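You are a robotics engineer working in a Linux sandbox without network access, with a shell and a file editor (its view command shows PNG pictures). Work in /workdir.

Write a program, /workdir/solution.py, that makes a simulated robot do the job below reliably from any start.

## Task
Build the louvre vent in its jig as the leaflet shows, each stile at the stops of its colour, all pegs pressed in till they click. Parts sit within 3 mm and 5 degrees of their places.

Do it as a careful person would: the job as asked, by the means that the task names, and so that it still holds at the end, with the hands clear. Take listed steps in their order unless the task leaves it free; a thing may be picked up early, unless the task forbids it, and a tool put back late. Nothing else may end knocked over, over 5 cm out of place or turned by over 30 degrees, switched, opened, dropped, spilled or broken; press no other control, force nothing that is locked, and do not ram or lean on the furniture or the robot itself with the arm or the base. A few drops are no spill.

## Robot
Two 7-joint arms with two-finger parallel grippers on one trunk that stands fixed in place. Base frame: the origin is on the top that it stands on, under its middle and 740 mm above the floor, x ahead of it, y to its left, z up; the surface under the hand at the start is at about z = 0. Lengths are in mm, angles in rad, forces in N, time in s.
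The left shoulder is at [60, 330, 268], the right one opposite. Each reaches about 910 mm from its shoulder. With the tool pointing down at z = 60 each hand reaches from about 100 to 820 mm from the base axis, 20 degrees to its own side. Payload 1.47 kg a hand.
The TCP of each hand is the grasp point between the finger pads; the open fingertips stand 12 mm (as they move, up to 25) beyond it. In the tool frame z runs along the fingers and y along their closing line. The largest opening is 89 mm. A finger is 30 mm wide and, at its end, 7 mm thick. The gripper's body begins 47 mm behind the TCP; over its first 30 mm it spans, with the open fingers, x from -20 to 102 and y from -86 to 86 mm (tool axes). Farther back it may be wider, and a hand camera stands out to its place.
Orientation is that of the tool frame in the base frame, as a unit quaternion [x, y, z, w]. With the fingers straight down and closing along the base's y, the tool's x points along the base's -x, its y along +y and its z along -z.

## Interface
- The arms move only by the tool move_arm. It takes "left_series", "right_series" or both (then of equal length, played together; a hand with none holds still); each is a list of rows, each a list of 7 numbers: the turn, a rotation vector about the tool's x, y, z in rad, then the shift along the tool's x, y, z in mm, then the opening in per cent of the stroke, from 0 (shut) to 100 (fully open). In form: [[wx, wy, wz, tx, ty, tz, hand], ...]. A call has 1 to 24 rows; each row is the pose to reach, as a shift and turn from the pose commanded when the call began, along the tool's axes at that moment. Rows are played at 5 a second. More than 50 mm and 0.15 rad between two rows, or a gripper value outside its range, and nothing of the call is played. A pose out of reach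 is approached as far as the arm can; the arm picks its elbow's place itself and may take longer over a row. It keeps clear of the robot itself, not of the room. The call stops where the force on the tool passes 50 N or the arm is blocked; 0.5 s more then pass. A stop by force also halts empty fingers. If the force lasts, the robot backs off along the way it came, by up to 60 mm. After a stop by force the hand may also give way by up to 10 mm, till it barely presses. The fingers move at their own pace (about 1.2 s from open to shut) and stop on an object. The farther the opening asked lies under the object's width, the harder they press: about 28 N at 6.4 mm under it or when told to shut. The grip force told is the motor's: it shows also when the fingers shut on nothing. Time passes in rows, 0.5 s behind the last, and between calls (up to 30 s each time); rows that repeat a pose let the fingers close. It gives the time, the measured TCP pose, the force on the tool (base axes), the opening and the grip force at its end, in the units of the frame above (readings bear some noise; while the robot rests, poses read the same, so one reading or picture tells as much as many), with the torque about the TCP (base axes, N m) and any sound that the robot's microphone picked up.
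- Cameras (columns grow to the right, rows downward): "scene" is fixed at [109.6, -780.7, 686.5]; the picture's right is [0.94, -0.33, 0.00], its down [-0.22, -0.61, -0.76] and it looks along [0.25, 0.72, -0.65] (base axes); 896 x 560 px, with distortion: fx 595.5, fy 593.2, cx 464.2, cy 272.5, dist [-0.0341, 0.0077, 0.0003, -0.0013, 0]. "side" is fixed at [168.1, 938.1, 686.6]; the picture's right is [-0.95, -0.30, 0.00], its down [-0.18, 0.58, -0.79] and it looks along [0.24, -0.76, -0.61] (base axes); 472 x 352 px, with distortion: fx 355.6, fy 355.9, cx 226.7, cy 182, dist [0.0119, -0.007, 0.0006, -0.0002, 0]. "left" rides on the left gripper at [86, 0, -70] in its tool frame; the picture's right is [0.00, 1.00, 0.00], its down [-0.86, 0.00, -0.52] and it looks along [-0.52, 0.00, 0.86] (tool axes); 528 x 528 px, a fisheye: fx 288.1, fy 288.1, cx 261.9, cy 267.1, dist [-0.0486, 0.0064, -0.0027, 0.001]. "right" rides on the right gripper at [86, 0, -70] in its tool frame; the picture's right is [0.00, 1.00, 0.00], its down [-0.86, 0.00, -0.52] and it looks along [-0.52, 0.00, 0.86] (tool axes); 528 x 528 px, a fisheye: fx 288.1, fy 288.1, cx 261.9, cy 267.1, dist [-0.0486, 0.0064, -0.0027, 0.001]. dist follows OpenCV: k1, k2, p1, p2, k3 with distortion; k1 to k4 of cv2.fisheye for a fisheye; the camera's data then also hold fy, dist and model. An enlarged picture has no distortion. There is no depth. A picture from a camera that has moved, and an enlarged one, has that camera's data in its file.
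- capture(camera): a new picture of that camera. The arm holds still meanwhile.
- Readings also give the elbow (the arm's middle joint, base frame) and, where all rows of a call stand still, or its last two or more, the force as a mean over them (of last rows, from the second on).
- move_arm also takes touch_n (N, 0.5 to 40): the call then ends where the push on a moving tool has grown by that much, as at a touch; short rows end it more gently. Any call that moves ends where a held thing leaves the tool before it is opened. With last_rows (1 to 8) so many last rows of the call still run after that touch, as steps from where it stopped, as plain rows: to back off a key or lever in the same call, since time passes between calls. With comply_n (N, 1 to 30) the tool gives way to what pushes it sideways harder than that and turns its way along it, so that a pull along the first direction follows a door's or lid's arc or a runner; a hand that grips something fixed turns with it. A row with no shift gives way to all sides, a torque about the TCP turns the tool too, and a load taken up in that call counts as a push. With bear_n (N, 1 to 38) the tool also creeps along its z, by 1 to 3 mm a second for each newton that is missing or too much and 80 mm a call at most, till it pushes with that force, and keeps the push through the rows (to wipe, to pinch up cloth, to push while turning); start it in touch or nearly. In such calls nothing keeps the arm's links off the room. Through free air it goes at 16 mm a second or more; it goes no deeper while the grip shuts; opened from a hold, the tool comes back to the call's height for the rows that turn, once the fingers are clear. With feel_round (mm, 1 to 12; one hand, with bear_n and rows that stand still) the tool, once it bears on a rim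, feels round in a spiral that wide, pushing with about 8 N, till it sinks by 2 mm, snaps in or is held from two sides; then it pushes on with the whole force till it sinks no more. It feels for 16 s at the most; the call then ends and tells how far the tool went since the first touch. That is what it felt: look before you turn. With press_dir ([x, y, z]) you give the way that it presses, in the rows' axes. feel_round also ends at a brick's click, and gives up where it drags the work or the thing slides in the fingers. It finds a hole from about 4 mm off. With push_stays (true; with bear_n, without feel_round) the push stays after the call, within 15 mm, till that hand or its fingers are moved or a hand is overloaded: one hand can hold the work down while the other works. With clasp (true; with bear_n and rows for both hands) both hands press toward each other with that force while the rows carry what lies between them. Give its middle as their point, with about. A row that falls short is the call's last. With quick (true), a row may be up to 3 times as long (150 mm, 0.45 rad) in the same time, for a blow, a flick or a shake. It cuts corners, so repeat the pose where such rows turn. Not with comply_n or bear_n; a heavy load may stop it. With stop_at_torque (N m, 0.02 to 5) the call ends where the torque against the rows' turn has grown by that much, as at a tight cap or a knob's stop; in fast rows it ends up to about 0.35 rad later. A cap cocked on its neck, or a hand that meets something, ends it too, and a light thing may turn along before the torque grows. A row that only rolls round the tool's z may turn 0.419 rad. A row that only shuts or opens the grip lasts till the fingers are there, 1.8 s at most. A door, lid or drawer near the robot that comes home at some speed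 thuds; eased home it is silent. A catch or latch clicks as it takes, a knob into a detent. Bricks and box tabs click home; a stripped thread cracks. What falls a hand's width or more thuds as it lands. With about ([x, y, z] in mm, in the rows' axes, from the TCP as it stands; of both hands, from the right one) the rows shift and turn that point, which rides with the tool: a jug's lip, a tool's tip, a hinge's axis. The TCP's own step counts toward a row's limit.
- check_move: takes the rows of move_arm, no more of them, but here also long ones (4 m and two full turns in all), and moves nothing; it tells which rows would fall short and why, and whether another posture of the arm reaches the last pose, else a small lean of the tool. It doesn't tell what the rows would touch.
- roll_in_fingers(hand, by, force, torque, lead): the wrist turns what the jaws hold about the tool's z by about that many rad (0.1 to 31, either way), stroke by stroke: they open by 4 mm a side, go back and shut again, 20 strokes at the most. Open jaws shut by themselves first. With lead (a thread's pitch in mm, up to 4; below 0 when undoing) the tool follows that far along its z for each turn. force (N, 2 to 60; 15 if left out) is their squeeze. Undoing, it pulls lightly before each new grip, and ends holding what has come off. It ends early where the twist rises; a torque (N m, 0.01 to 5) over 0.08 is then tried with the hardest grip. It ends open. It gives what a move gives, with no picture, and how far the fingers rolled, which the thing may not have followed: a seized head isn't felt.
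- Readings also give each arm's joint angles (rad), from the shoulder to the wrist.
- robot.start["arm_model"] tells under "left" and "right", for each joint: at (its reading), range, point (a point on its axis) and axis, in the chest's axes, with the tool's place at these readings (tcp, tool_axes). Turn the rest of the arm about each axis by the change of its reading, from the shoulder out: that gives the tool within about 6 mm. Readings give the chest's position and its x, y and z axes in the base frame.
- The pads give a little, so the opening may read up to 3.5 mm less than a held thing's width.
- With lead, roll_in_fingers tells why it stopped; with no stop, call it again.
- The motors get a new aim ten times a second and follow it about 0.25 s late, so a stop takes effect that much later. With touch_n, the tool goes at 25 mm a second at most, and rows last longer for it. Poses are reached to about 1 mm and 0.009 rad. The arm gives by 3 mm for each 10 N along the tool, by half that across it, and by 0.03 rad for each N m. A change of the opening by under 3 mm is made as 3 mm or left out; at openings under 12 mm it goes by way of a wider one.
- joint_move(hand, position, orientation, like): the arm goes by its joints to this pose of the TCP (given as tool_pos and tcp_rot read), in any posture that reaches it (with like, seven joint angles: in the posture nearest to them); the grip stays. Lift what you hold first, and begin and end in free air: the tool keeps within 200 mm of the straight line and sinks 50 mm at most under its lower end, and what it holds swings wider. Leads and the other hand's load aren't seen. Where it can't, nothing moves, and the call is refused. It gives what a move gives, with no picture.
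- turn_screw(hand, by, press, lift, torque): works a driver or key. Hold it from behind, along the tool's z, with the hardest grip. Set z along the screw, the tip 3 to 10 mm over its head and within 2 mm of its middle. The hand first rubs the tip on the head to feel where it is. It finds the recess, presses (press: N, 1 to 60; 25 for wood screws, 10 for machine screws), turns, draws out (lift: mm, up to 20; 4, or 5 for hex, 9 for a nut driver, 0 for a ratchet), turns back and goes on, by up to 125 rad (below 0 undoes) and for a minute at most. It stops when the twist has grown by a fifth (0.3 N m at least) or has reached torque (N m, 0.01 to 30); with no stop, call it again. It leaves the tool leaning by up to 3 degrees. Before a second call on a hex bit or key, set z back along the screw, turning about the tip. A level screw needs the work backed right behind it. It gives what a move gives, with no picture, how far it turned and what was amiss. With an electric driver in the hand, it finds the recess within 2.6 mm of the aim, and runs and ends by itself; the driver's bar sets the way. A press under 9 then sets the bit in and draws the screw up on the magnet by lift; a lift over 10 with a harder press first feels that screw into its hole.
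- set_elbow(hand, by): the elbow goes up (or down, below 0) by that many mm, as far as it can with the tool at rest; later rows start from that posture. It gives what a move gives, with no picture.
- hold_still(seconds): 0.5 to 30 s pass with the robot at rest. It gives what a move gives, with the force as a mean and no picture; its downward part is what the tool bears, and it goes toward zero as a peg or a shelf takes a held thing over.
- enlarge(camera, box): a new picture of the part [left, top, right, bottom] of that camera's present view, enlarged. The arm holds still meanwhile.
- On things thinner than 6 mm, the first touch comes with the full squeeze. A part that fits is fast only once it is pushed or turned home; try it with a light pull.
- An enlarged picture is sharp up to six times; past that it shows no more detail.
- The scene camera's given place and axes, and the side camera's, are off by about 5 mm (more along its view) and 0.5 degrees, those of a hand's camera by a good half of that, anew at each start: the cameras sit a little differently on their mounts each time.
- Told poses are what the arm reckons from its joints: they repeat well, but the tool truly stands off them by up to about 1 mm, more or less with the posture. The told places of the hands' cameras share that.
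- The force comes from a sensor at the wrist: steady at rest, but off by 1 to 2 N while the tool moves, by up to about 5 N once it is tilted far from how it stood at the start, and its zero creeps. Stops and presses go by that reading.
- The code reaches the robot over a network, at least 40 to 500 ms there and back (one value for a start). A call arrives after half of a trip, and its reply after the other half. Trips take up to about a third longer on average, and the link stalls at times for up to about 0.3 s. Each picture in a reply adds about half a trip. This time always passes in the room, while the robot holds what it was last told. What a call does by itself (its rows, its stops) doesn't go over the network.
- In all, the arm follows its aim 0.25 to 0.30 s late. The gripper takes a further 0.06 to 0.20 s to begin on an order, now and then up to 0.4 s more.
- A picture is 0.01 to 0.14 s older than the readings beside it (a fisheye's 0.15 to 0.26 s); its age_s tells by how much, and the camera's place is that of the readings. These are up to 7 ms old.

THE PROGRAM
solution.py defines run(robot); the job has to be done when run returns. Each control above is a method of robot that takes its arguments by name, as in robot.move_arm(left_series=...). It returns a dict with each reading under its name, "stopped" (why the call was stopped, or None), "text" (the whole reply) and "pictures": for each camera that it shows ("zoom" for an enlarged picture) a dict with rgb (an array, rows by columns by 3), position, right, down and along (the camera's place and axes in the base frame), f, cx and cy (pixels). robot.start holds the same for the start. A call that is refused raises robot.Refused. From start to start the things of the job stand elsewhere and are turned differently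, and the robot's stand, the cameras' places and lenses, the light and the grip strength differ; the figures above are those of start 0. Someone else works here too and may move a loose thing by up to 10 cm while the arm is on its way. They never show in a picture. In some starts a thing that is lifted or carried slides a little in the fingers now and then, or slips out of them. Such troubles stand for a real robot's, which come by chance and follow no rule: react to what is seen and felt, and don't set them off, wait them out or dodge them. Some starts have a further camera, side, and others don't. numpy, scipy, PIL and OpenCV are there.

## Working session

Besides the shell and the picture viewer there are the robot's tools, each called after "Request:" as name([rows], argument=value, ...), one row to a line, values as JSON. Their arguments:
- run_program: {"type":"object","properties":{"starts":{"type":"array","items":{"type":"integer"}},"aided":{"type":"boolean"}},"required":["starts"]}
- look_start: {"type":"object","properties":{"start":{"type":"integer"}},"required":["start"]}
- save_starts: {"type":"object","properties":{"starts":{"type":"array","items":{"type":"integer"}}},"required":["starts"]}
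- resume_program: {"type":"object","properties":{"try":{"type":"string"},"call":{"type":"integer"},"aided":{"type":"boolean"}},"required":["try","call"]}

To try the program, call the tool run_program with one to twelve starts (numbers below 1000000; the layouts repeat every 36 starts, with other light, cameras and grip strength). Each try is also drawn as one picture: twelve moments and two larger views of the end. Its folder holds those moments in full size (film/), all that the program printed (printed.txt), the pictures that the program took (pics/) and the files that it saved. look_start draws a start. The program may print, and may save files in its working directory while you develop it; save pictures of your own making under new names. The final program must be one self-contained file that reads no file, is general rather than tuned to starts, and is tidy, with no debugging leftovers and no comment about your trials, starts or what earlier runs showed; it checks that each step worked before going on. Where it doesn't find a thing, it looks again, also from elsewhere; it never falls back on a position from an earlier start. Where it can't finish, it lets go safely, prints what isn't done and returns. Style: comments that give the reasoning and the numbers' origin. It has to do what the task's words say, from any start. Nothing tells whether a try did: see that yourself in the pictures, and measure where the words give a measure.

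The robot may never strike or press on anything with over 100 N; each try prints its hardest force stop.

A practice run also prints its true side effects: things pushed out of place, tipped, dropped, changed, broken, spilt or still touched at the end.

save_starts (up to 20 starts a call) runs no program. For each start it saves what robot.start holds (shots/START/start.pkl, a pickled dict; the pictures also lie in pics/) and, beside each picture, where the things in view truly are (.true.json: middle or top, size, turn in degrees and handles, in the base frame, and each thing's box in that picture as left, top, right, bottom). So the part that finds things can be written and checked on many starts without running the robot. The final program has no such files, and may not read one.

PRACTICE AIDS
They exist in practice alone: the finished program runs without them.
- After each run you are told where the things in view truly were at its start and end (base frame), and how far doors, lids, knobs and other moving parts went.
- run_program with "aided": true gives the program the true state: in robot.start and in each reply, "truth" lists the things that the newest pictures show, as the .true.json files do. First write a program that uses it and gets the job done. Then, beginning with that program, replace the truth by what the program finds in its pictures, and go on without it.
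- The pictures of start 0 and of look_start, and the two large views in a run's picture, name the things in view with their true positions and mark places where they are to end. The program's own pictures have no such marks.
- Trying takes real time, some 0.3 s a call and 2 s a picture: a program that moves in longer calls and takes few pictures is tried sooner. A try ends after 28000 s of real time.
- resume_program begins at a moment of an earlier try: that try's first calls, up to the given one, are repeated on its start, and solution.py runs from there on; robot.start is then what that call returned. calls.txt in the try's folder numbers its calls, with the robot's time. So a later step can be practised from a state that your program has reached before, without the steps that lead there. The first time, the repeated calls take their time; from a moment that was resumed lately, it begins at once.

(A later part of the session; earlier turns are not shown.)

```bash
cd /workdir && sed -n 330,600p src/f_bench.py
```

```text
        if not isinstance(shape, Peg):
            return [thing.place @ shift(x, y) for x, y in ((0, 0), (0, 3.5), (0, -3.5), (6, 0), (-6, 0), (0, 7), (0, -7))]
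        if thing.standing or thing.views:
            return [thing.place @ shift(x, y) for x, y in itertools.product((0, 2.5, -2.5), repeat=2)]
        # A lying peg rolls, and its shadow is as dark as itself: it is searched for anew.
        plan, middle = Plan(view, thing.middle, 1.1 * shape.length, thing.middle[2], 0.6), shift(z=shape.length / 2)
        finds = []
        for rest in RESTS[shape]:
            places = itertools.islice(plan.search(shape, rest.pose, 0.07), 4)
            finds += [place @ middle for place in places if apart(place @ middle, thing.place @ middle) < 15][:1]
        if shape is CORNER_PEG:     # its two ends look much alike
            finds += [place @ turn(EX, np.pi) for place in finds]
        return [place @ shift(y=aside) @ turn(EX, swing) @ inv(middle)
                for aside in (0, 1.3, -1.3, 2.6, -2.6) for swing in (0, 0.08, -0.08) for place in finds] or [thing.place]

    def measure(self, view, thing, reach, widely=False, but=None):
        """Fit a resting thing anew. Returns its pose and the share of its edges that were found."""
        spin = min(0.1, reach / thing.shape.radius)
        in_hole = isinstance(thing.shape, Peg) and thing.standing
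        tilt, rise = (0.1, 6) if thing.views else (0.05, 2) if in_hole else (0.01, 1)
        spread = in_axes_of(thing.place, (tilt, tilt, spin), (reach, reach, rise))
        if thing.shape is SLAT and thing.standing and not thing.views:
            spread[[0, 1, 5]] = 0.06, 0, 0.4 * reach        # its slot in the rack lets it lean, but holds it level
        guesses = self.guesses_for(view, thing) if widely else [thing.place]
        views = [view] + [other for other in thing.views if other is not view]
        return best_fit(views, thing.shape, guesses, spread, reach, self.solids(thing, but))

    def overlaps(self, shape, place, depth=1.5):
        """The things that this one would be sunk into, with its skin or with its very core."""
        skin, core = apply(place, shape.skin), np.array([middle[:3, 3] for middle, _ in shape.solids(place)])
        return [thing for thing in self.things if (thing.shape, shape) != (RACK, SLAT)
                and ((distances(skin, thing.solids()) < -depth).mean() > 0.03 or distances(core, thing.solids()).min() < -1)]

    def look_at(self, arm, thing):
        if isinstance(thing.shape, Peg):
            return arm.look(apply(thing.place, thing.shape.body(1e4) * 1.3))
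        return arm.look()

    def search(self, arm, view, shape, centre, radius):
        """Add to the known things what the view shows of this shape."""
        small = isinstance(shape, Peg)
        for rest in RESTS[shape]:
            plan, known = Plan(view, centre, radius, rest.top, 1.25 if small else 2.0), self.solids()
            guesses = (Thing(shape, guess) for guess in plan.search(shape, rest.pose, 0.13 if small else 0.04))
            guesses = (thing for thing in itertools.islice(guesses, 60)
                       if not hidden(np.array([[*thing.middle[:2], rest.top]]), view.eye, known)[0])
            finds = []
            for thing in itertools.islice(guesses, KIT[shape] + 4):
                thing.place, share = self.measure(view, thing, 2.0 if small else 5.0)
                looks = plan.looks_like(shape, thing.place)
                in_sight = view.sees(apply(thing.place, shape.skin)).mean()
                note("cand", shape.name, thing.middle, share, looks, in_sight) if share > 0.4 and looks > 0.1 else 0
                if share > (0.42 if small else rest.share) and looks > 0.25 and in_sight > 0.85 and thing.middle[0] < self.back:
                    finds.append((share + looks / 4, len(finds), thing))
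            for _, _, thing in sorted(finds, reverse=True):
                if len(self.all(shape)) == KIT[shape] or self.overlaps(shape, thing.place):
                    continue
                if small:
                    # A peg is only some 30 pixels long, and shadows pass for one. Enlarged, they don't.
                    close = self.look_at(arm, thing)
                    thing.place, share = self.measure(close, thing, 1.5, widely=True)
                    note("close", thing.middle, share)
                    show(close, [thing], "close")
                    if share < rest.share or self.overlaps(shape, thing.place):
                        continue
                self.things.append(thing)

    def fallen_guesses(self, view, shape, centre):
        """The likeliest poses for each way in which the shape can rest, at each level."""
        small, known = isinstance(shape, Peg), [(middle, half + 2) for middle, half in self.solids()]
        for rest, level in itertools.product(FALLEN[shape], LEVELS):
            plan = Plan(view, centre, 150 + shape.radius, level + rest.top, 1.25 if small else 2.0)
            places = itertools.islice(plan.search(shape, shift(z=level) @ rest.pose, 0.13 if small else 0.04), 30)
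            yield from itertools.islice((place for place in places if not hidden(
                np.array([[*apply(place, shape.middle)[:2], plan.z + 3]]), view.eye, known)[0]),
                1 + KIT[shape] - len(self.all(shape)))

    def settle(self, thing):
        """Fit a long thing to all its views: one view leaves open how high it lies and how it is
        tilted. So it is lifted and swung about its top, again and again while that helps."""
        share, others = 0.0, self.solids()
        rolls = (0.4, 0.8) if thing.shape is SLAT else (0.4,)
        for _ in range(4):
            ray, along = unit(thing.middle - thing.views[-1].eye), thing.place[:3, 0]
            top = pose((*thing.middle[:2], thing.top))
            swings = [0.15 * np.cross(EZ, along), *np.outer(rolls, along)]
            guesses = [pose(far * ray) @ top @ turn(swing) @ inv(top) @ thing.place
                       for swing in [0 * along, *swings, *np.negative(swings)] for far in (0, 9, -9)]
            spread = in_axes_of(thing.place, (0.2, 0.2, 0.06), (6, 6, 10))
            thing.place = best_fit(thing.views, thing.shape, guesses, spread, 6.0, others)[0]
            before, (thing.place, share) = share, fit(thing.views, thing.shape, thing.place, spread, 3.0, others)
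            if not max(before + 0.03, 0.3) < share < 0.75:
                break

    def known_edges(self, view):
        """The edges of all known things in a view: their points, pixels, tangents, and how well they show."""
        edges = [(np.zeros((0, 3)), np.zeros((0, 2)), np.zeros((0, 2)), np.zeros(0))]
        for thing in self.things:
            points, pixels, tangents, scale, _ = drawn_edges(view, thing.shape, thing.place, self.solids(thing))
            edges.append((apply(thing.place, points), pixels, tangents, edge_marks(view, pixels, tangents, scale)))
        return [np.concatenate(column) for column in zip(*edges)]

    def own_share(self, view, thing, known):
        """The share of a find's edges that show. Edges that belong to known things count for
        little. Those that show where it should hide them count against it, as do ends out of sight."""
        points, known_pixels, known_tangents, known_marks = known
        _, pixels, tangents, scale, lengthwise = drawn_edges(view, thing.shape, thing.place, self.solids(thing))
        marks = edge_marks(view, pixels, tangents, np.maximum(0.25 * scale, 1.0))
        ways = (known_pixels - pixels[:, None]) / scale[:, None, None]
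        along, across = (np.abs(np.einsum("ikc,ic->ik", ways, axis)) for axis in (tangents, tangents[:, ::-1] * (1, -1)))
        borrowed = ((across < 1.3) & (along < 2.5) & (np.abs(tangents @ known_tangents.T) > 0.97)).any(1)
        through = known_marks[hidden(points, view.eye, thing.solids(-1.5))]
        share = share_of(np.where(borrowed, np.minimum(marks, 0.35), marks), lengthwise)
        share *= 1 - 0.4 * overshoot(view, thing.shape, thing.place, self.solids(thing))
        unseen = 1 - view.sees(apply(thing.place, thing.shape.body(1e4))).mean()
        return share - 0.6 * np.maximum(through - 0.3, 0).sum() / (len(through) + 8) - 0.4 * unseen

    def search_fallen(self, arm, views, shape, centre, hints):
        """What may have come to rest anywhere near centre, on its side or on other things, each
        with a mark. hints are poses in a seat or a slot that it may have dropped into."""
        small, view, rough = isinstance(shape, Peg), views[-1], []
        known = [self.known_edges(one) for one in views]
        hints = [hint for hint in hints if view.sees(hint[None, :3, 3])[0]]
        for guess in hints + list(self.fallen_guesses(view, shape, centre)):
            thing = Thing(shape, guess)
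            thing.views = [view]
            thing.place, share = self.measure(view, thing, 2.0 if small else 6.0)
            if share > 0.25 and self.could_rest(thing, hints, 12):
                rough.append((self.own_share(view, thing, known[-1]) + self.colour_mark(view, thing) / 3, len(rough), thing))
        finds, tried = [], []
        for _, _, thing in sorted(rough, reverse=True):
            corners = apply(thing.place, shape.body(1e4))
            if len(tried) == 8 or any(np.linalg.norm(corners[:, None] - other, axis=2).min(1).max() < 5 for other in tried):
                continue
            tried.append(corners)
            if small:
                thing.views = [self.look_at(arm, thing)]
                thing.place, _ = self.measure(thing.views[0], thing, 1.5, widely=True)
                share = self.own_share(thing.views[0], thing, self.known_edges(thing.views[0]))
            else:
                thing.views = list(views)
                self.settle(thing)
                share = np.mean([self.own_share(one, thing, edges) for one, edges in zip(views, known)])
            looks = self.colour_mark(view, thing)
            note("fallen", shape.name, to_six(thing.place), share, looks, self.could_rest(thing, hints, 3.5), self.would_topple(thing))
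            if share > 0.35 and looks > 0.2 and self.could_rest(thing, hints, 3.5):
                finds.append((share + looks / 5 - 0.15 * self.would_topple(thing), thing))
        return finds

    def colour_mark(self, view, thing):
        if isinstance(thing.shape, Peg) and thing.standing:
            return 0.5      # its colours do not show from above
        plan = Plan(view, thing.middle, thing.shape.radius + 40, thing.top, 1.25 if isinstance(thing.shape, Peg) else 2.0)
        # Only its tag tells one stile from the other, so none of its colours may be amiss.
        return plan.looks_like(thing.shape, thing.place, min if thing.standing and not thing.shape.symmetric else np.mean)

    def could_rest(self, thing, hints, slack):
        """Whether the thing is borne by something and sunk into nothing, within slack mm."""
        points, sunk = apply(thing.place, thing.shape.skin), self.overlaps(thing.shape, thing.place, slack)
        if any(apart(thing.place, hint) < 8 and abs(thing.place[:3, 2] @ hint[:3, 2]) > 0.97 for hint in hints):
            # Holes and grooves are not left out of the boxes, so a part in its seat overlaps them.
            return not any(other.shape is thing.shape for other in sunk)
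        lowest = points[:, 2].min()
        return not sunk and lowest > -slack and min(lowest, distances(points, self.solids()).min()) < slack

    def would_topple(self, thing):
        """Whether the thing's middle lies clearly outside the points that may bear it."""
        points = apply(thing.place, thing.shape.skin)
        heights = np.minimum(points[:, 2], distances(points, self.solids(thing)))
        feet = points[heights < max(heights.min(), 0) + 3.5, :2].astype(np.float32)
        return cv2.pointPolygonTest(cv2.convexHull(feet), thing.middle[:2].tolist(), True) < -4

    def search_block(self):
        """Which pegs stand in the block's holes."""
        for block in self.all(BLOCK):
            arm = self.look_over(block.middle, 210)
            view = arm.look(np.vstack([apply(shift(z=z) @ block.place, BLOCK.body(1e4)) for z in (0, 38)]))
            block.place = max((self.measure(view, Thing(BLOCK, block.place @ spin), 4.0, but=block) for spin in (np.eye(4), HALF_TURN)),
                              key=lambda result: result[1])[0]
            top = np.median(view.brightness(apply(block.place, [(x, 0, BLOCK_TOP) for x in BLOCK_HOLES])))
            for x, y in itertools.product(BLOCK_HOLES, (18, -18)):
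                foot = block.place @ shift(x, y, BLOCK_FLOOR)
                # A pale peg fills its hole with light; a black one shows by its outline.
                light = np.median(view.brightness(apply(foot, lattice(box(-2, 2, -2, 2, 12, 12), 2)))) / top
                share = fit([view], BUTTON_PEG, foot, [0.03, 0.03, 0, 0.7, 0.7, 0.7], 1.5, block.solids(-0.25))[1]
                shape = CORNER_PEG if y > 0 and light > 0.45 else BUTTON_PEG if share > 0.5 else None
                note("hole", x, y, light, share)
                if shape in self.missing(KIT) and self.overlaps(shape, foot) in ([], [block]):
                    self.things.append(Thing(shape, foot))

    def missing(self, shapes):
        return [shape for shape in shapes if len(self.all(shape)) < KIT[shape]]

    def survey(self, shapes, near, height, looks):
        """Look over a point, then over the bench round it, until nothing of these shapes is missing."""
        grid = np.array(list(itertools.product((-120, 60, 240), (-440, -250, 0, 250, 440))), float)
        near = np.array(near[:2], float)
        spots = sorted((spot for spot in grid if np.linalg.norm(spot - near) > 60),
                       key=lambda spot: np.linalg.norm(spot - near))
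        for spot in [near, *spots][:looks]:
            if not self.missing(shapes):
                break
            arm = self.look_over(spot, height)
            view = arm and arm.look()
            for shape in self.missing(shapes) if arm else ():
                self.search(arm, view, shape, spot, 1.1 * height)

    def find_again(self, lost, hints):
        """Look for a thing that was moved or fell: from above its last place, then from round about."""
        shape, count, small = lost.shape, len(self.all(lost.shape)), isinstance(lost.shape, Peg)
        if small and lost.standing and distances(lost.place[None, :3, 3], [
                one for block in self.all(BLOCK) for one in block.solids()])[0] < 0:
            # It stood in the block, which may have been moved with all that stands in it.
            self.things = [thing for thing in self.things if thing.shape is not BLOCK
                           and (thing.fixed or not isinstance(thing.shape, Peg) or not thing.standing)]
            self.survey([BLOCK], lost.middle, 300, 5)
            self.search_block()
        views, finds = [], []
        for aside in ((-60, 50), (20, -30), (-70, -110), (70, 110), (-130, 60), (90, -120)):
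            if len(self.all(shape)) > count or any(mark > SURE for mark, _ in finds):
                break
            centre = max([(0.6, lost), *finds], key=lambda find: find[0])[1].middle
            arm = self.look_over(centre[:2] + aside, 270)
            if not arm:
                continue
            view = arm.look()
            views = [*views[-1:], view]
            # Whatever moved this thing may have moved its neighbours.
            for thing in [thing for thing in self.things if not thing.fixed and apart(thing.place, lost.place) < 160]:
                if (not (isinstance(thing.shape, Peg) and thing.standing) and thing.shape is not BLOCK
                        and view.sees(apply(thing.place, thing.shape.skin)).all()
                        and not self.confirm(arm, thing, 3.0, widely=not isinstance(thing.shape, Peg), view=view)):
                    self.things.remove(thing)
                    count -= thing.shape is shape
            for other in self.missing(KIT):
                if other is not shape or small:
                    self.search(arm, view, other, lost.middle, 300)
            # A long part's height takes two views to tell; a peg's shows by its size when enlarged.
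            if len(self.all(shape)) <= count and (len(views) > 1 or small):
                finds += self.search_fallen(arm, views, shape, centre, hints)
        if small and len(self.all(shape)) <= count and not any(mark > SURE for mark, _ in finds):
            self.survey([shape], lost.middle, 300, 16)      # it may have rolled a long way
        for mark, thing in sorted(finds, key=lambda find: -find[0]):
            # More than one is missing where the rack was moved; then all of them show equally well.
            if (shape in self.missing(KIT) and (mark > SURE or len(self.all(shape)) <= count)
                    and not any(other.shape is shape for other in self.overlaps(shape, thing.place))):
                self.things.append(thing)
                show(thing.views[-1], [thing], "fallen")

    def confirm(self, arm, thing, reach, widely=False, view=None, least=0.5):
        """Measure a resting thing from where the hand is. False if it is not there any more."""
        if view is None or isinstance(thing.shape, Peg):
            view = self.look_at(arm, thing)
        place, share = self.measure(view, thing, reach, widely)
        if thing.views:     # they help to place it, but only the new view tells that it is still there
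            share = fit([view], thing.shape, place, np.zeros(6), reach, self.solids(thing))[1]
        note("confirm", thing.shape.name, arm.side, share, to_six(inv(thing.place) @ place))
        show(view, [Thing(thing.shape, place)], "take")
        # A pale peg hardly stands out from its block, nor a fallen part from the vent.
        if share > min(least, 0.3 if thing.shape is CORNER_PEG and thing.standing else 0.4 if thing.views else 1):
            thing.place = place
            return True
        return False
```

```bash
cd /workdir && sed -n 1,420p src/g_steps.py
```

```text
# ---------------------------------------------------------------------------------------------
# Grips: the tool's pose in a thing's frame. The fingers always close along the thing's y.
# ---------------------------------------------------------------------------------------------

# With sink, the hand feels that much further down, for what the peg lies on.
Grip = namedtuple("Grip", "tool width opening cost sink", defaults=[0])
SLAT_ASIDE = 50.0       # a slat's end is as pale as lit wood, so it is looked at this far out, over the bench
SHALLOW = 37.5          # a slat held by its width is let go this short, or a finger would meet the next slat


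def fingers_at(point, yaw, lean, width):
    """The tool that closes square to yaw, leans toward yaw, and has its fingertips' lowest edge
    level with the point. Both ways round: with the camera behind and in front."""
    ends = shift(*point) @ turn(EZ, yaw) @ shift(z=15 * abs(np.sin(lean))) @ turn(EY, lean)
    return [ends @ flip @ DOWN @ shift(z=-fingertip(width)) for flip in (np.eye(4), HALF_TURN)]


def bar_grips(shape, face, depths=(1,)):
    """Onto one face of a long part and across it: by its middle, or off it and leaning where room
    is short. depths are shares of the depth that the fingertips should have below that face."""
    top = pose(shape.middle, np.array([EX, np.cross(face, EX), face]).T)
    _, width, height = np.ptp(apply(inv(top), shape.body(1e4)), axis=0)
    # That depth, the play round the part when the fingers open, and how far from its middle it can be held.
    depth, play, furthest = {RED_STILE: (22, 14, 60), BLUE_STILE: (22, 14, 60), RAIL: (13, 14, 45),
                             BEAD: (10.2, 14, 75), SLAT: (20, 8.5, 40)}[shape]
    if face[2] < 0.5:       # so little that the lower finger clears the bench when the part is tipped
        depth, play, furthest = (6.4, 12, 66) if shape is SLAT and face[1] else (9, 14, furthest)
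    back = 12 * (width < 10)        # so that the camera looks along a slat's top edge, not at its end face
    grips = []
    for along, lean, spare, share in itertools.product(np.linspace(-furthest, furthest, 5), (0, -0.25, 0.25), (play, 5), depths):
        cost = abs(along) / 30 + abs(lean) * 8 + 3 * (spare < play) + 6 * (1 - share)
        grips += [Grip(top @ tool @ shift(-back), width, width + spare, cost)
                  for tool in fingers_at((along, 0, height / 2 - share * depth), 0, lean, width)]
    return grips


def standing_grips(peg):
    """From above, by the top of a peg that stands in a hole."""
    level = peg.shape.length - 11
    return [Grip(tool, peg.shape.width, peg.shape.width + 10, abs(lean) * 8)
            for yaw, lean in itertools.product(np.arange(6) * np.pi / 6, (0, -0.25, 0.25))
            for tool in fingers_at((0, 0, level), yaw, lean, peg.shape.width)]


def free_length(grip, gap):
    """How deep a held peg can go into its hole before a finger lands beside it."""
    return apply(grip, finger_corners(gap))[:, 2].min()


def lying_grips(peg):
    """Across a lying peg and leaning toward its top, so that a leaning hand can stand it up.
    The fingertips' edge crosses its axis 10 mm from its top; the rest is free to go in."""
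    point, axis = apply(peg.place, (peg.shape.length - 10) * EZ), peg.place[:3, 2]
    yaw, level, width = np.arctan2(axis[1], axis[0]), peg.shape.lowest(peg.place) + 1.5, peg.shape.width
    grips = []
    for lean, spare in itertools.product((0.97, 0.85, 0.72, 0.6), (10, 5)):
        # The fingertips' lowest corner is at level, and the crossing that far up along their edge.
        up = min((point[2] - level) / np.sin(lean), 30)
        middle = flat(*point[:2], level, yaw) @ shift((up - 15) * np.cos(lean))
        tool = inv(peg.place) @ fingers_at(middle[:3, 3], yaw, lean, width)[0]
        short = max(0, PEG_DEPTH[peg.shape] - 9 - free_length(tool, width))     # of the hole's tight part
        grips.append(Grip(tool, width, width + spare, abs(0.85 - lean) * 4 + (spare < 10) + short))
    return grips


def fitting_grips(thing):
    """The grips with which a part can go into its seat."""
    if isinstance(thing.shape, Peg):
        return standing_grips(thing) if thing.standing else lying_grips(thing)
    for face in thing.faces[:1]:
        if thing.shape is SLAT:     # held by its edge, its end toward the camera has to stay in the picture
            return [grip._replace(cost=grip.cost + 4 * (face[2] and abs(apply(grip.tool, CAMERA_AT)[0]) > 80))
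                    for grip in bar_grips(SLAT, face) if face[1] or inv(grip.tool)[0, 3] < 35]
        if face[2] > 0:
            return bar_grips(thing.shape, face)
    return []


def rescue_grips(thing):
    """Grips that only move a lying peg. It may touch a wall; then the very edges of the pads
    have to do: across its thick end, across its shaft alone, or on its two ends. Under
    something tall the hand leans, or it rolls round the peg until one finger is at the bench."""
    peg, level = thing.shape, thing.shape.lowest(thing.place) + 1.2
    bearing, heights = np.arctan2(*thing.place[1::-1, 2]), np.linspace(0, peg.length, 40)
    holds = [(peg.length - 7 + along, 0, 0, peg.width, abs(along) / 8) for along in (0, -12, 12)]
    holds += [(along, 0, 0, 2 * peg.profile[1, 1], 2) for along in (16, 8, 0, -5)]
    holds += [(peg.length / 2, aside, np.pi / 2, peg.length, 4 + abs(aside) / 8) for aside in (0, -9, 9, -13, 13)]
    slants = [(0, 0), (-0.3, 0), (0.3, 0), (-0.55, 0), (0.55, 0), (0, -0.3), (0, 0.3)]
    grips = []
    for (along, aside, across, width, cost), (lean, roll), (askew, spare, extra) in itertools.product(
            holds, slants, ((0, 10, 0), (0, 5, 1), (0.45, 11, 3), (-0.45, 11, 3))):
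        if across and (askew or roll or lean and peg is BUTTON_PEG):
            continue        # pads that come askew turn a peg by its sides, but squeeze it out by its ends
        point = flat(*apply(thing.place, along * EZ), bearing + across + askew) @ shift(aside) @ turn(EX, roll)
        tools = [point @ tool for tool in fingers_at((0, 0, 0), 0, lean, width)]
        drop = (apply(tools[0], finger_corners(width + spare * bool(roll)))[:, 2].min() - level) / np.cos(roll)
        tools = [inv(thing.place) @ pose(-drop * point[:3, 2]) @ tool for tool in tools]
        sides = np.outer(np.interp(heights, *peg.profile.T), unit(np.cross(EZ, tools[0][:3, 2])))
        x, y, z = apply(inv(tools[0]), np.vstack([np.outer(heights, EZ) + a * sides for a in (-1, 1)])).T
        between = y[(np.abs(x) < 14) & (z < fingertip(width) - 1)]      # of its outline, as the hand comes to it
        if (len(between) > 7 and width - 1.5 < np.ptp(between) < width + spare - 2
                and distances(apply(inv(tools[0]), peg.skin), hand_boxes(width + spare)).min() > 1):
            grips += [Grip(tool, width, width + spare, cost + extra + 4 * abs(lean) + 8 * abs(roll), 2) for tool in tools]
    return grips


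def bearing_grips(thing, way):
    """The shut fingertips on top of a thing, to draw it this way. They bear with their lowest edge,
    since a slanting face would push it off. On a button they rather take the shaft: its head may tumble."""
    shape, axis = thing.shape, thing.place[:3, :3] @ thing.shape.axis
    spots, turns, rolls = [(along, thing.top - thing.middle[2], k) for k, along in enumerate((0, -35, 35))], (0,), (0,)
    if isinstance(shape, Peg):
        spots = [(along, np.interp(shape.length / 2 + along, *shape.profile.T), cost) for along, cost in ((0, 0), (10, 3))]
        turns = (0, np.pi / 2)
        if abs(unit(way) @ axis) < 0.5:     # only to roll a peg may they bear on its flank
            rolls = (0, -0.3, 0.3, -0.55, 0.55)
    grips = []
    for (along, top, cost), across, roll, lean, flip in itertools.product(
            spots, turns, rolls, (0, -0.25, 0.25, -0.5, 0.5), (np.eye(4), HALF_TURN)):
        edge = flat(*thing.middle + along * axis, np.arctan2(axis[1], axis[0])) @ turn(EX, roll) @ shift(z=top) @ turn(EY, lean)
        tool = edge @ shift(-np.copysign(7 if across else 15, lean)) @ turn(EZ, across) @ flip @ DOWN @ shift(z=-fingertip(0))
        if (apply(tool, finger_corners(0))[:, 2].min() > shape.lowest(thing.place) + 2.5
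                and distances(apply(inv(tool) @ thing.place, shape.skin), hand_boxes(1)).min() > -1):
            grips.append(Grip(inv(thing.place) @ tool, 0, 0, cost + 6 * abs(lean) + 8 * abs(roll)))
    return grips


def plainest(grips):
    return [grip for grip in grips if grip.cost == min(other.cost for other in grips)]


def face_of(tool):
    """The face of a long part that a grip comes onto."""
    k = 1 + np.abs(tool[1:3, 2]).argmax()
    return -np.eye(3)[k] * np.sign(tool[k, 2])


def pressing_grips(peg):
    """The shut fingertips on a peg's top."""
    return [Grip(tool @ shift(z=15 * abs(np.tan(lean))), 0, 0, abs(lean) * 16)
            for yaw, lean in itertools.product(np.arange(6) * np.pi / 6, (0, -0.2, 0.2))
            for tool in fingers_at((0, 0, peg.shape.length), yaw, lean, 0)]


def squared(measured, planned):
    """The grip once the pads have shut: they centre a thing and turn it parallel to themselves."""
    closing = planned[:3, 1]
    position = measured[:3, 3] + closing * (closing @ (planned[:3, 3] - measured[:3, 3]))
    return pose(position) @ turn(np.cross(measured[:3, 1], closing)) @ pose(rotation=measured[:3, :3])


def turns_of(shape, seat):
    """All the poses in which a part fills its seat."""
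    count = 12 if isinstance(shape, Peg) else 2 if shape.symmetric else 1
    poses = [seat @ turn(EZ, 2 * np.pi * k / count) for k in range(count)]
    return poses + [place @ turn(EY, np.pi) for place in poses if shape is SLAT]


def tipped(shape, place, face):
    """The pose in which to let go of a thing that is held by this face, so that it comes to rest at place.

    If that face has to end at the side, the thing is stood on its far lower edge, just past its
    balance, and topples.
    """
    face = place[:3, :3] @ face
    if isinstance(shape, Peg) or face[2] > 0.5:
        return place
    corners = apply(place, shape.body(1e4))
    pivot = corners[np.argmin(corners @ (face + EZ))]
    lever = apply(place, shape.middle) - pivot
    angle = min(np.arctan2(lever @ face, lever[2]) - 0.15, 0.8)
    return pose(pivot) @ turn(np.cross(face, EZ), angle) @ pose(-pivot) @ place


class Job(Bench):
    def __init__(self, robot):
        super().__init__(robot)
        self.lost = []              # things that went missing, each with the poses it may be in
        self.seat = np.eye(4)       # where the part of the present step is to go
        self.choice = None          # the arm and the grip that were last planned,
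        self.failed = Counter()     # and how often each such choice has failed in the present step
        self.dead_ends = []         # places from which no hand could bring the present part to its seat

    # ----- Taking

    def awkward(self, arm, tool, gap, thing):
        strain = arm.strain(tool)
        room = self.room(tool, gap, thing) if strain < np.inf else 0
        return strain + max(0, 5 - room) if room > 0.5 else np.inf

    def seat_for(self, arm, thing, grip, width, seats):
        """Of the seats, the one that this arm serves best with this grip; None if there is none.
        Where they are not mere turns of one seat, they come in the order of their merit."""
        costs = [self.awkward(arm, seat @ grip, width + 6, thing) + k / (100 if apart(seat, seats[0]) < 1 else 8)
                 for k, seat in enumerate(seats)]
        for k in np.argsort(costs)[:3]:
            tool = seats[k] @ grip
            hover = shift(z=15) @ tool @ shift(SLAT_ASIDE * (thing.shape is SLAT), 0, -70)
            if costs[k] < np.inf and arm.reaches([hover, shift(z=-6) @ tool]):
                return seats[k]
        return None

    def plan(self, thing, grips, seats):
        """An arm, a grip with which it can take the thing, and one of the seats that it can
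        then bring it to. None if there are none."""
        for arm in self.arms:
            if arm.wound:       # or it would seem to reach less than it can
                self.freshen(arm)
        options = []
        for arm, (k, grip) in itertools.product(self.arms, enumerate(grips)):
            failures = 3 * self.failed[arm, k] + sum(n for (other, _), n in self.failed.items() if other is arm)
            cost = grip.cost + failures + (arm is not self.active)
            bound = cost + arm.strain(thing.place @ grip.tool) + min(arm.strain(seat @ grip.tool) for seat in seats)
            options.append((bound, len(options), cost, arm, k))
        # Room is slow to reckon, so it is added only for options that could still be the best.
        checked = []
        for bound, order, cost, arm, k in sorted(options) + [(np.inf, 0, 0, None, 0)]:
            while checked and min(checked)[0] <= bound:
                checked.sort()
                self.choice = best_arm, best = checked.pop(0)[2:]
                self.use(best_arm)
                tool = thing.place @ grips[best].tool
                if best_arm.reaches([tool @ shift(z=-70), tool]):
                    seat = self.seat_for(best_arm, thing, grips[best].tool, grips[best].width, seats)
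                    if seat is not None:
                        return best_arm, grips[best], seat
            if bound == np.inf:
                return None
            cost += self.awkward(arm, thing.place @ grips[k].tool, grips[k].opening, thing)
            if cost < np.inf:
                cost += min(self.awkward(arm, seat @ grips[k].tool, grips[k].width + 6, thing) for seat in seats)
            if cost < np.inf:
                checked.append((cost, order, arm, k))

    def lose(self, thing, *hints):
        """Forget where a thing is. It will be looked for before the next part is taken."""
        rises = (-14, -4) if isinstance(thing.shape, Peg) else range(0, 41, 8) if thing.shape is SLAT else (0, 8)
        self.things.remove(thing)
        self.lost.append((thing, [*hints, *(self.seat @ shift(z=rise) for rise in rises)]))

    def find_lost(self):
        while self.lost:
            self.find_again(*self.lost.pop())

    def approach(self, thing, arm, grip):
        """Go to 70 mm before a thing, and measure it from there."""
        note("take", to_six(grip.tool), grip[1:])
        self.travel(arm, thing.place @ grip.tool @ shift(z=-70), grip.opening)
        if not self.confirm(arm, thing, 1.5 if thing.shape is BUTTON_PEG else 4.0, widely=True):
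            self.lose(thing)
            raise Gone(f"the {thing.shape.name} is not where it was seen")

    def grasp(self, thing, arm, grip):
        """Feel the way down round a thing, look again and grip."""
        self.approach(thing, arm, grip)
        name, tool = thing.shape.name, thing.place @ grip.tool
        arm.move(tool @ shift(z=-45), *[tool @ shift(z=grip.sink)] * 2, touch_n=4 if grip.sink else 6)
        if apart(arm.tool, tool) > 2.5 + grip.sink / 2 or not self.confirm(arm, thing, 1.0, least=0.3):
            arm.move(tool @ shift(z=-70))
            self.lose(thing, thing.place)
            raise Trouble(f"the {name} did not come between the fingers")
        arm.set_gap(0)
        if not grip.width - 4.5 < arm.gap < grip.width + 2:
            arm.set_gap(grip.opening)
            arm.move(tool @ shift(z=-70))
            self.lose(thing, thing.place)
            raise Trouble(f"the {name} was not gripped")
        arm.load, arm.width, arm.taken_from, thing.views = thing, arm.gap, thing.place, []
        arm.grip = squared(inv(thing.place) @ arm.tool, grip.tool)

    def take(self, thing, arm, grip):
        self.grasp(thing, arm, grip)
        in_slot = thing.shape is SLAT and grip.width < 10
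        arm.move(pose((50 * thing.place[:3, 2]) if in_slot else 35 * EZ) @ arm.aimed, stride=12)

    def fetch(self, shape, seat):
        """Take a loose part. Returns the arm, and the seat turned as suits that arm."""
        self.seat = seat
        self.find_lost()
        for height in (300, 220):
            if not self.all(shape, False):
                self.survey([shape], (0, 0), height, 16)
        loose = sorted(self.all(shape, False), key=lambda thing: (not thing.views, apart(thing.place, seat)))
        if not loose:
            raise Stuck(f"no {shape.name} was found")
        for thing in loose:
            if shape is SLAT and thing.place[2, 2] < 0:     # it is the same upside down
                thing.place = thing.place @ turn(EY, np.pi)
            for moved in (False, True):
                shallow = shape is SLAT and not any(face[2] for face in thing.faces[:1])
                choice = self.plan(thing, fitting_grips(thing), turns_of(shape, seat @ shift(z=SHALLOW * shallow)))
                if choice:
                    self.take(thing, *choice[:2])
                    return choice[0], choice[2]
                self.dead_ends.append(thing.middle)
                if moved or not self.move_clear(thing):
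                    break
        for thing in loose:
            self.drag_clear(thing)
        raise Trouble(f"no hand can bring the {shape.name} to its place")

    # ----- Laying things aside

    def free_places(self, thing, taken, face):
        """Places on the bare bench where the thing can lie, and from which it can go to its seat,
        the best first. A peg stays as it lay; a long part turns by a quarter at most."""
        shape, rest = thing.shape, np.eye(4)
        if isinstance(shape, Peg):
            propped = abs(taken[2, 2]) > 0.25       # more than a button peg slants on the bare bench
            rest = turn(np.cross(taken[:3, 2], taken[:3, 2] * (1, 1, 0)) * propped) @ pose(rotation=taken[:3, :3])
        elif shape is SLAT or face[2] < 0:
            rest = turn(EX, np.pi / 2 * (face[1] or 1))
        rest = shift(*-apply(rest, shape.middle)[:2], -shape.lowest(rest)) @ rest
        grips = plainest(fitting_grips(Thing(shape, rest)) or bar_grips(shape, upward(rest)))
        holds = grips if isinstance(shape, Peg) else plainest(bar_grips(shape, face))       # to lay it down with
        others = [one for other in self.things if other is not thing for one in other.solids()]
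        others += [(pose(end), np.zeros(3)) for end in self.dead_ends]
        spots = np.array([flat(x, y, 0, yaw) @ rest for x, y, yaw in itertools.product(
            range(-200, 121, 40), range(-440, 441, 20), np.arange(8) * np.pi / 4)])
        outlines = np.array([apply(spot, shape.body(20)) for spot in spots])
        clear = np.minimum(distances(outlines.reshape(-1, 3), others).reshape(len(spots), -1).min(1), 45)
        seats, options, places = turns_of(shape, self.seat), [], []
        seating = [(min(10, *(self.awkward(arm, seat @ grip.tool, grip.width + 6, thing) for seat in seats)), arm, grip)
                   for arm, grip in itertools.product(self.arms, grips)]
        for place, margin in zip(spots[clear > 8], clear[clear > 8]):
            costs = [cost + arm.strain(place @ grip.tool) for cost, arm, grip in seating]
            cost = min(costs) + apart(place, thing.place) / 100 - margin / 10
            options.append((cost, len(options), place, seating[np.argmin(costs)][2]))
        for cost, _, place, grip in sorted(options):
            if (cost < np.inf and sum((place[1, 3] > 0) == (other[1, 3] > 0) for other in places) < 12      # some for each arm
                    and sum(apart(place, other) < 30 for other in places) < 5
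                    and any(self.awkward(arm, tipped(shape, place, face) @ hold.tool, hold.width + 7, thing) < 8
                            for arm, hold in itertools.product(self.arms, holds))
                    and self.room(place @ grip.tool, grip.opening, thing) > 8):
                places.append(place)
        return places

    def let_go(self, arm):
        thing = arm.load
        thing.place = arm.tool @ inv(arm.grip)
        arm.load = None
        arm.set_gap(arm.width + 7)
        arm.move(arm.aimed @ shift(z=-25), stride=12)

    def lay_down(self, arm, place, hover=35):
        """Set the load down by touch, so that it comes to rest at place."""
        thing, release = arm.load, tipped(arm.load.shape, place, face_of(arm.grip))
        self.travel(arm, shift(z=hover) @ release @ arm.grip)
        arm.move(shift(z=-2) @ release @ arm.grip, stride=5, touch_n=5)
        self.let_go(arm)
        thing.place = place
        if release is not place:
            self.lose(thing)        # where it toppled to has to be seen

    def move_clear(self, thing):
        """Lay a thing somewhere better, if no hand can grip it as its seat needs. False if that fails too."""
        shape = thing.shape
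        if isinstance(shape, Peg):
            holds = [] if thing.standing else [(EZ, rescue_grips(thing))]
        else:
            holds = [(face, bar_grips(shape, face, (1, 0.65, 0.4))) for face in thing.faces]
        for face, grips in holds:
            places = self.free_places(thing, thing.place, face)
            releases = [tipped(shape, place, face) for place in places]
            choice = places and self.plan(thing, grips, releases)
            if choice:
                arm, grip, release = choice
                self.take(thing, arm, grip)
                self.lay_down(arm, next(place for place, other in zip(places, releases) if other is release))
                if thing not in self.things:
                    raise Gone(f"the {shape.name} had to be turned over")
                return True
        return False

    def ways_out(self, thing):
        """Straight ways over the bench that make room for a hand round a thing, the best first.
        A peg only follows along its axis; across it, it soon rolls out from under the fingertips."""
        axis, body = thing.place[:3, :3] @ thing.shape.axis, apply(thing.place, thing.shape.body(8.0))
        across = unit(np.cross(axis, EZ))
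        reach = np.abs((body - thing.middle) @ across).max() + 4
        fingers = [(thing.middle + a * axis + b * across) * (1, 1, 0) + 3 * EZ for a in (-15, 0, 15) for b in (-reach, reach)]
        wrist = thing.middle + np.outer(range(150, 301, 25), EZ)
        light = [other for other in self.things if not other.fixed or other.shape is RACK]
        solids, fast = self.solids(thing), self.solids(*light)

        def free(way, boxes):
            sunk = [(distances(body + part * way, boxes) < -1.5).sum() for part in np.linspace(0, 1, 12)]
            return max(sunk) <= sunk[0] + 1

        ways = []
        for sixteenths, far in itertools.product(range(16), (18, 28, 45, 70, 100, 140, 180)):
            if isinstance(thing.shape, Peg) and sixteenths % 8 != 4 and (sixteenths % 8 or far > 18):
                continue
            heading = apply(turn(EZ, sixteenths * np.pi / 8), across)
            way = far * heading
            if any(np.linalg.norm(thing.middle + way - end) < 10 for end in self.dead_ends):
                continue
            if free(way, fast) and free(way - 14 * heading, solids):        # it may nudge light things
                room = min(distances(fingers + way, solids).min(), distances(wrist + way, solids).min() - 45,
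                           self.back - 60 - (thing.middle + way)[0], 15)
                ways.append((far / 20 - room, len(ways), way))
        return [way for _, _, way in sorted(ways)]

    def drag_clear(self, thing):
        """Where no grip fits round a thing, the shut fingertips bear on it and draw it into the open."""
        for way in self.ways_out(thing)[:6] if abs(thing.place[2, :3] @ thing.shape.axis) < 0.6 else ():
            choice = self.plan(thing, bearing_grips(thing, way), [pose(way) @ thing.place])
            if choice:
                arm, grip, _ = choice
                self.approach(thing, arm, grip)
                tool = thing.place @ grip.tool
                if not arm.move(tool @ shift(z=-20), shift(z=-6) @ tool, stride=8, touch_n=3):
                    arm.move(arm.aimed, pose(way) @ arm.aimed, stride=np.linalg.norm(way) / 20, bear_n=4)
                    thing.place = pose(way) @ thing.place
                note("drag", way, to_six(inv(tool) @ arm.tool), arm.force)
                arm.move(arm.aimed @ shift(z=-50), stride=12)
                self.lose(thing)
                raise Gone(f"the {thing.shape.name} had to be drawn into the open")
```

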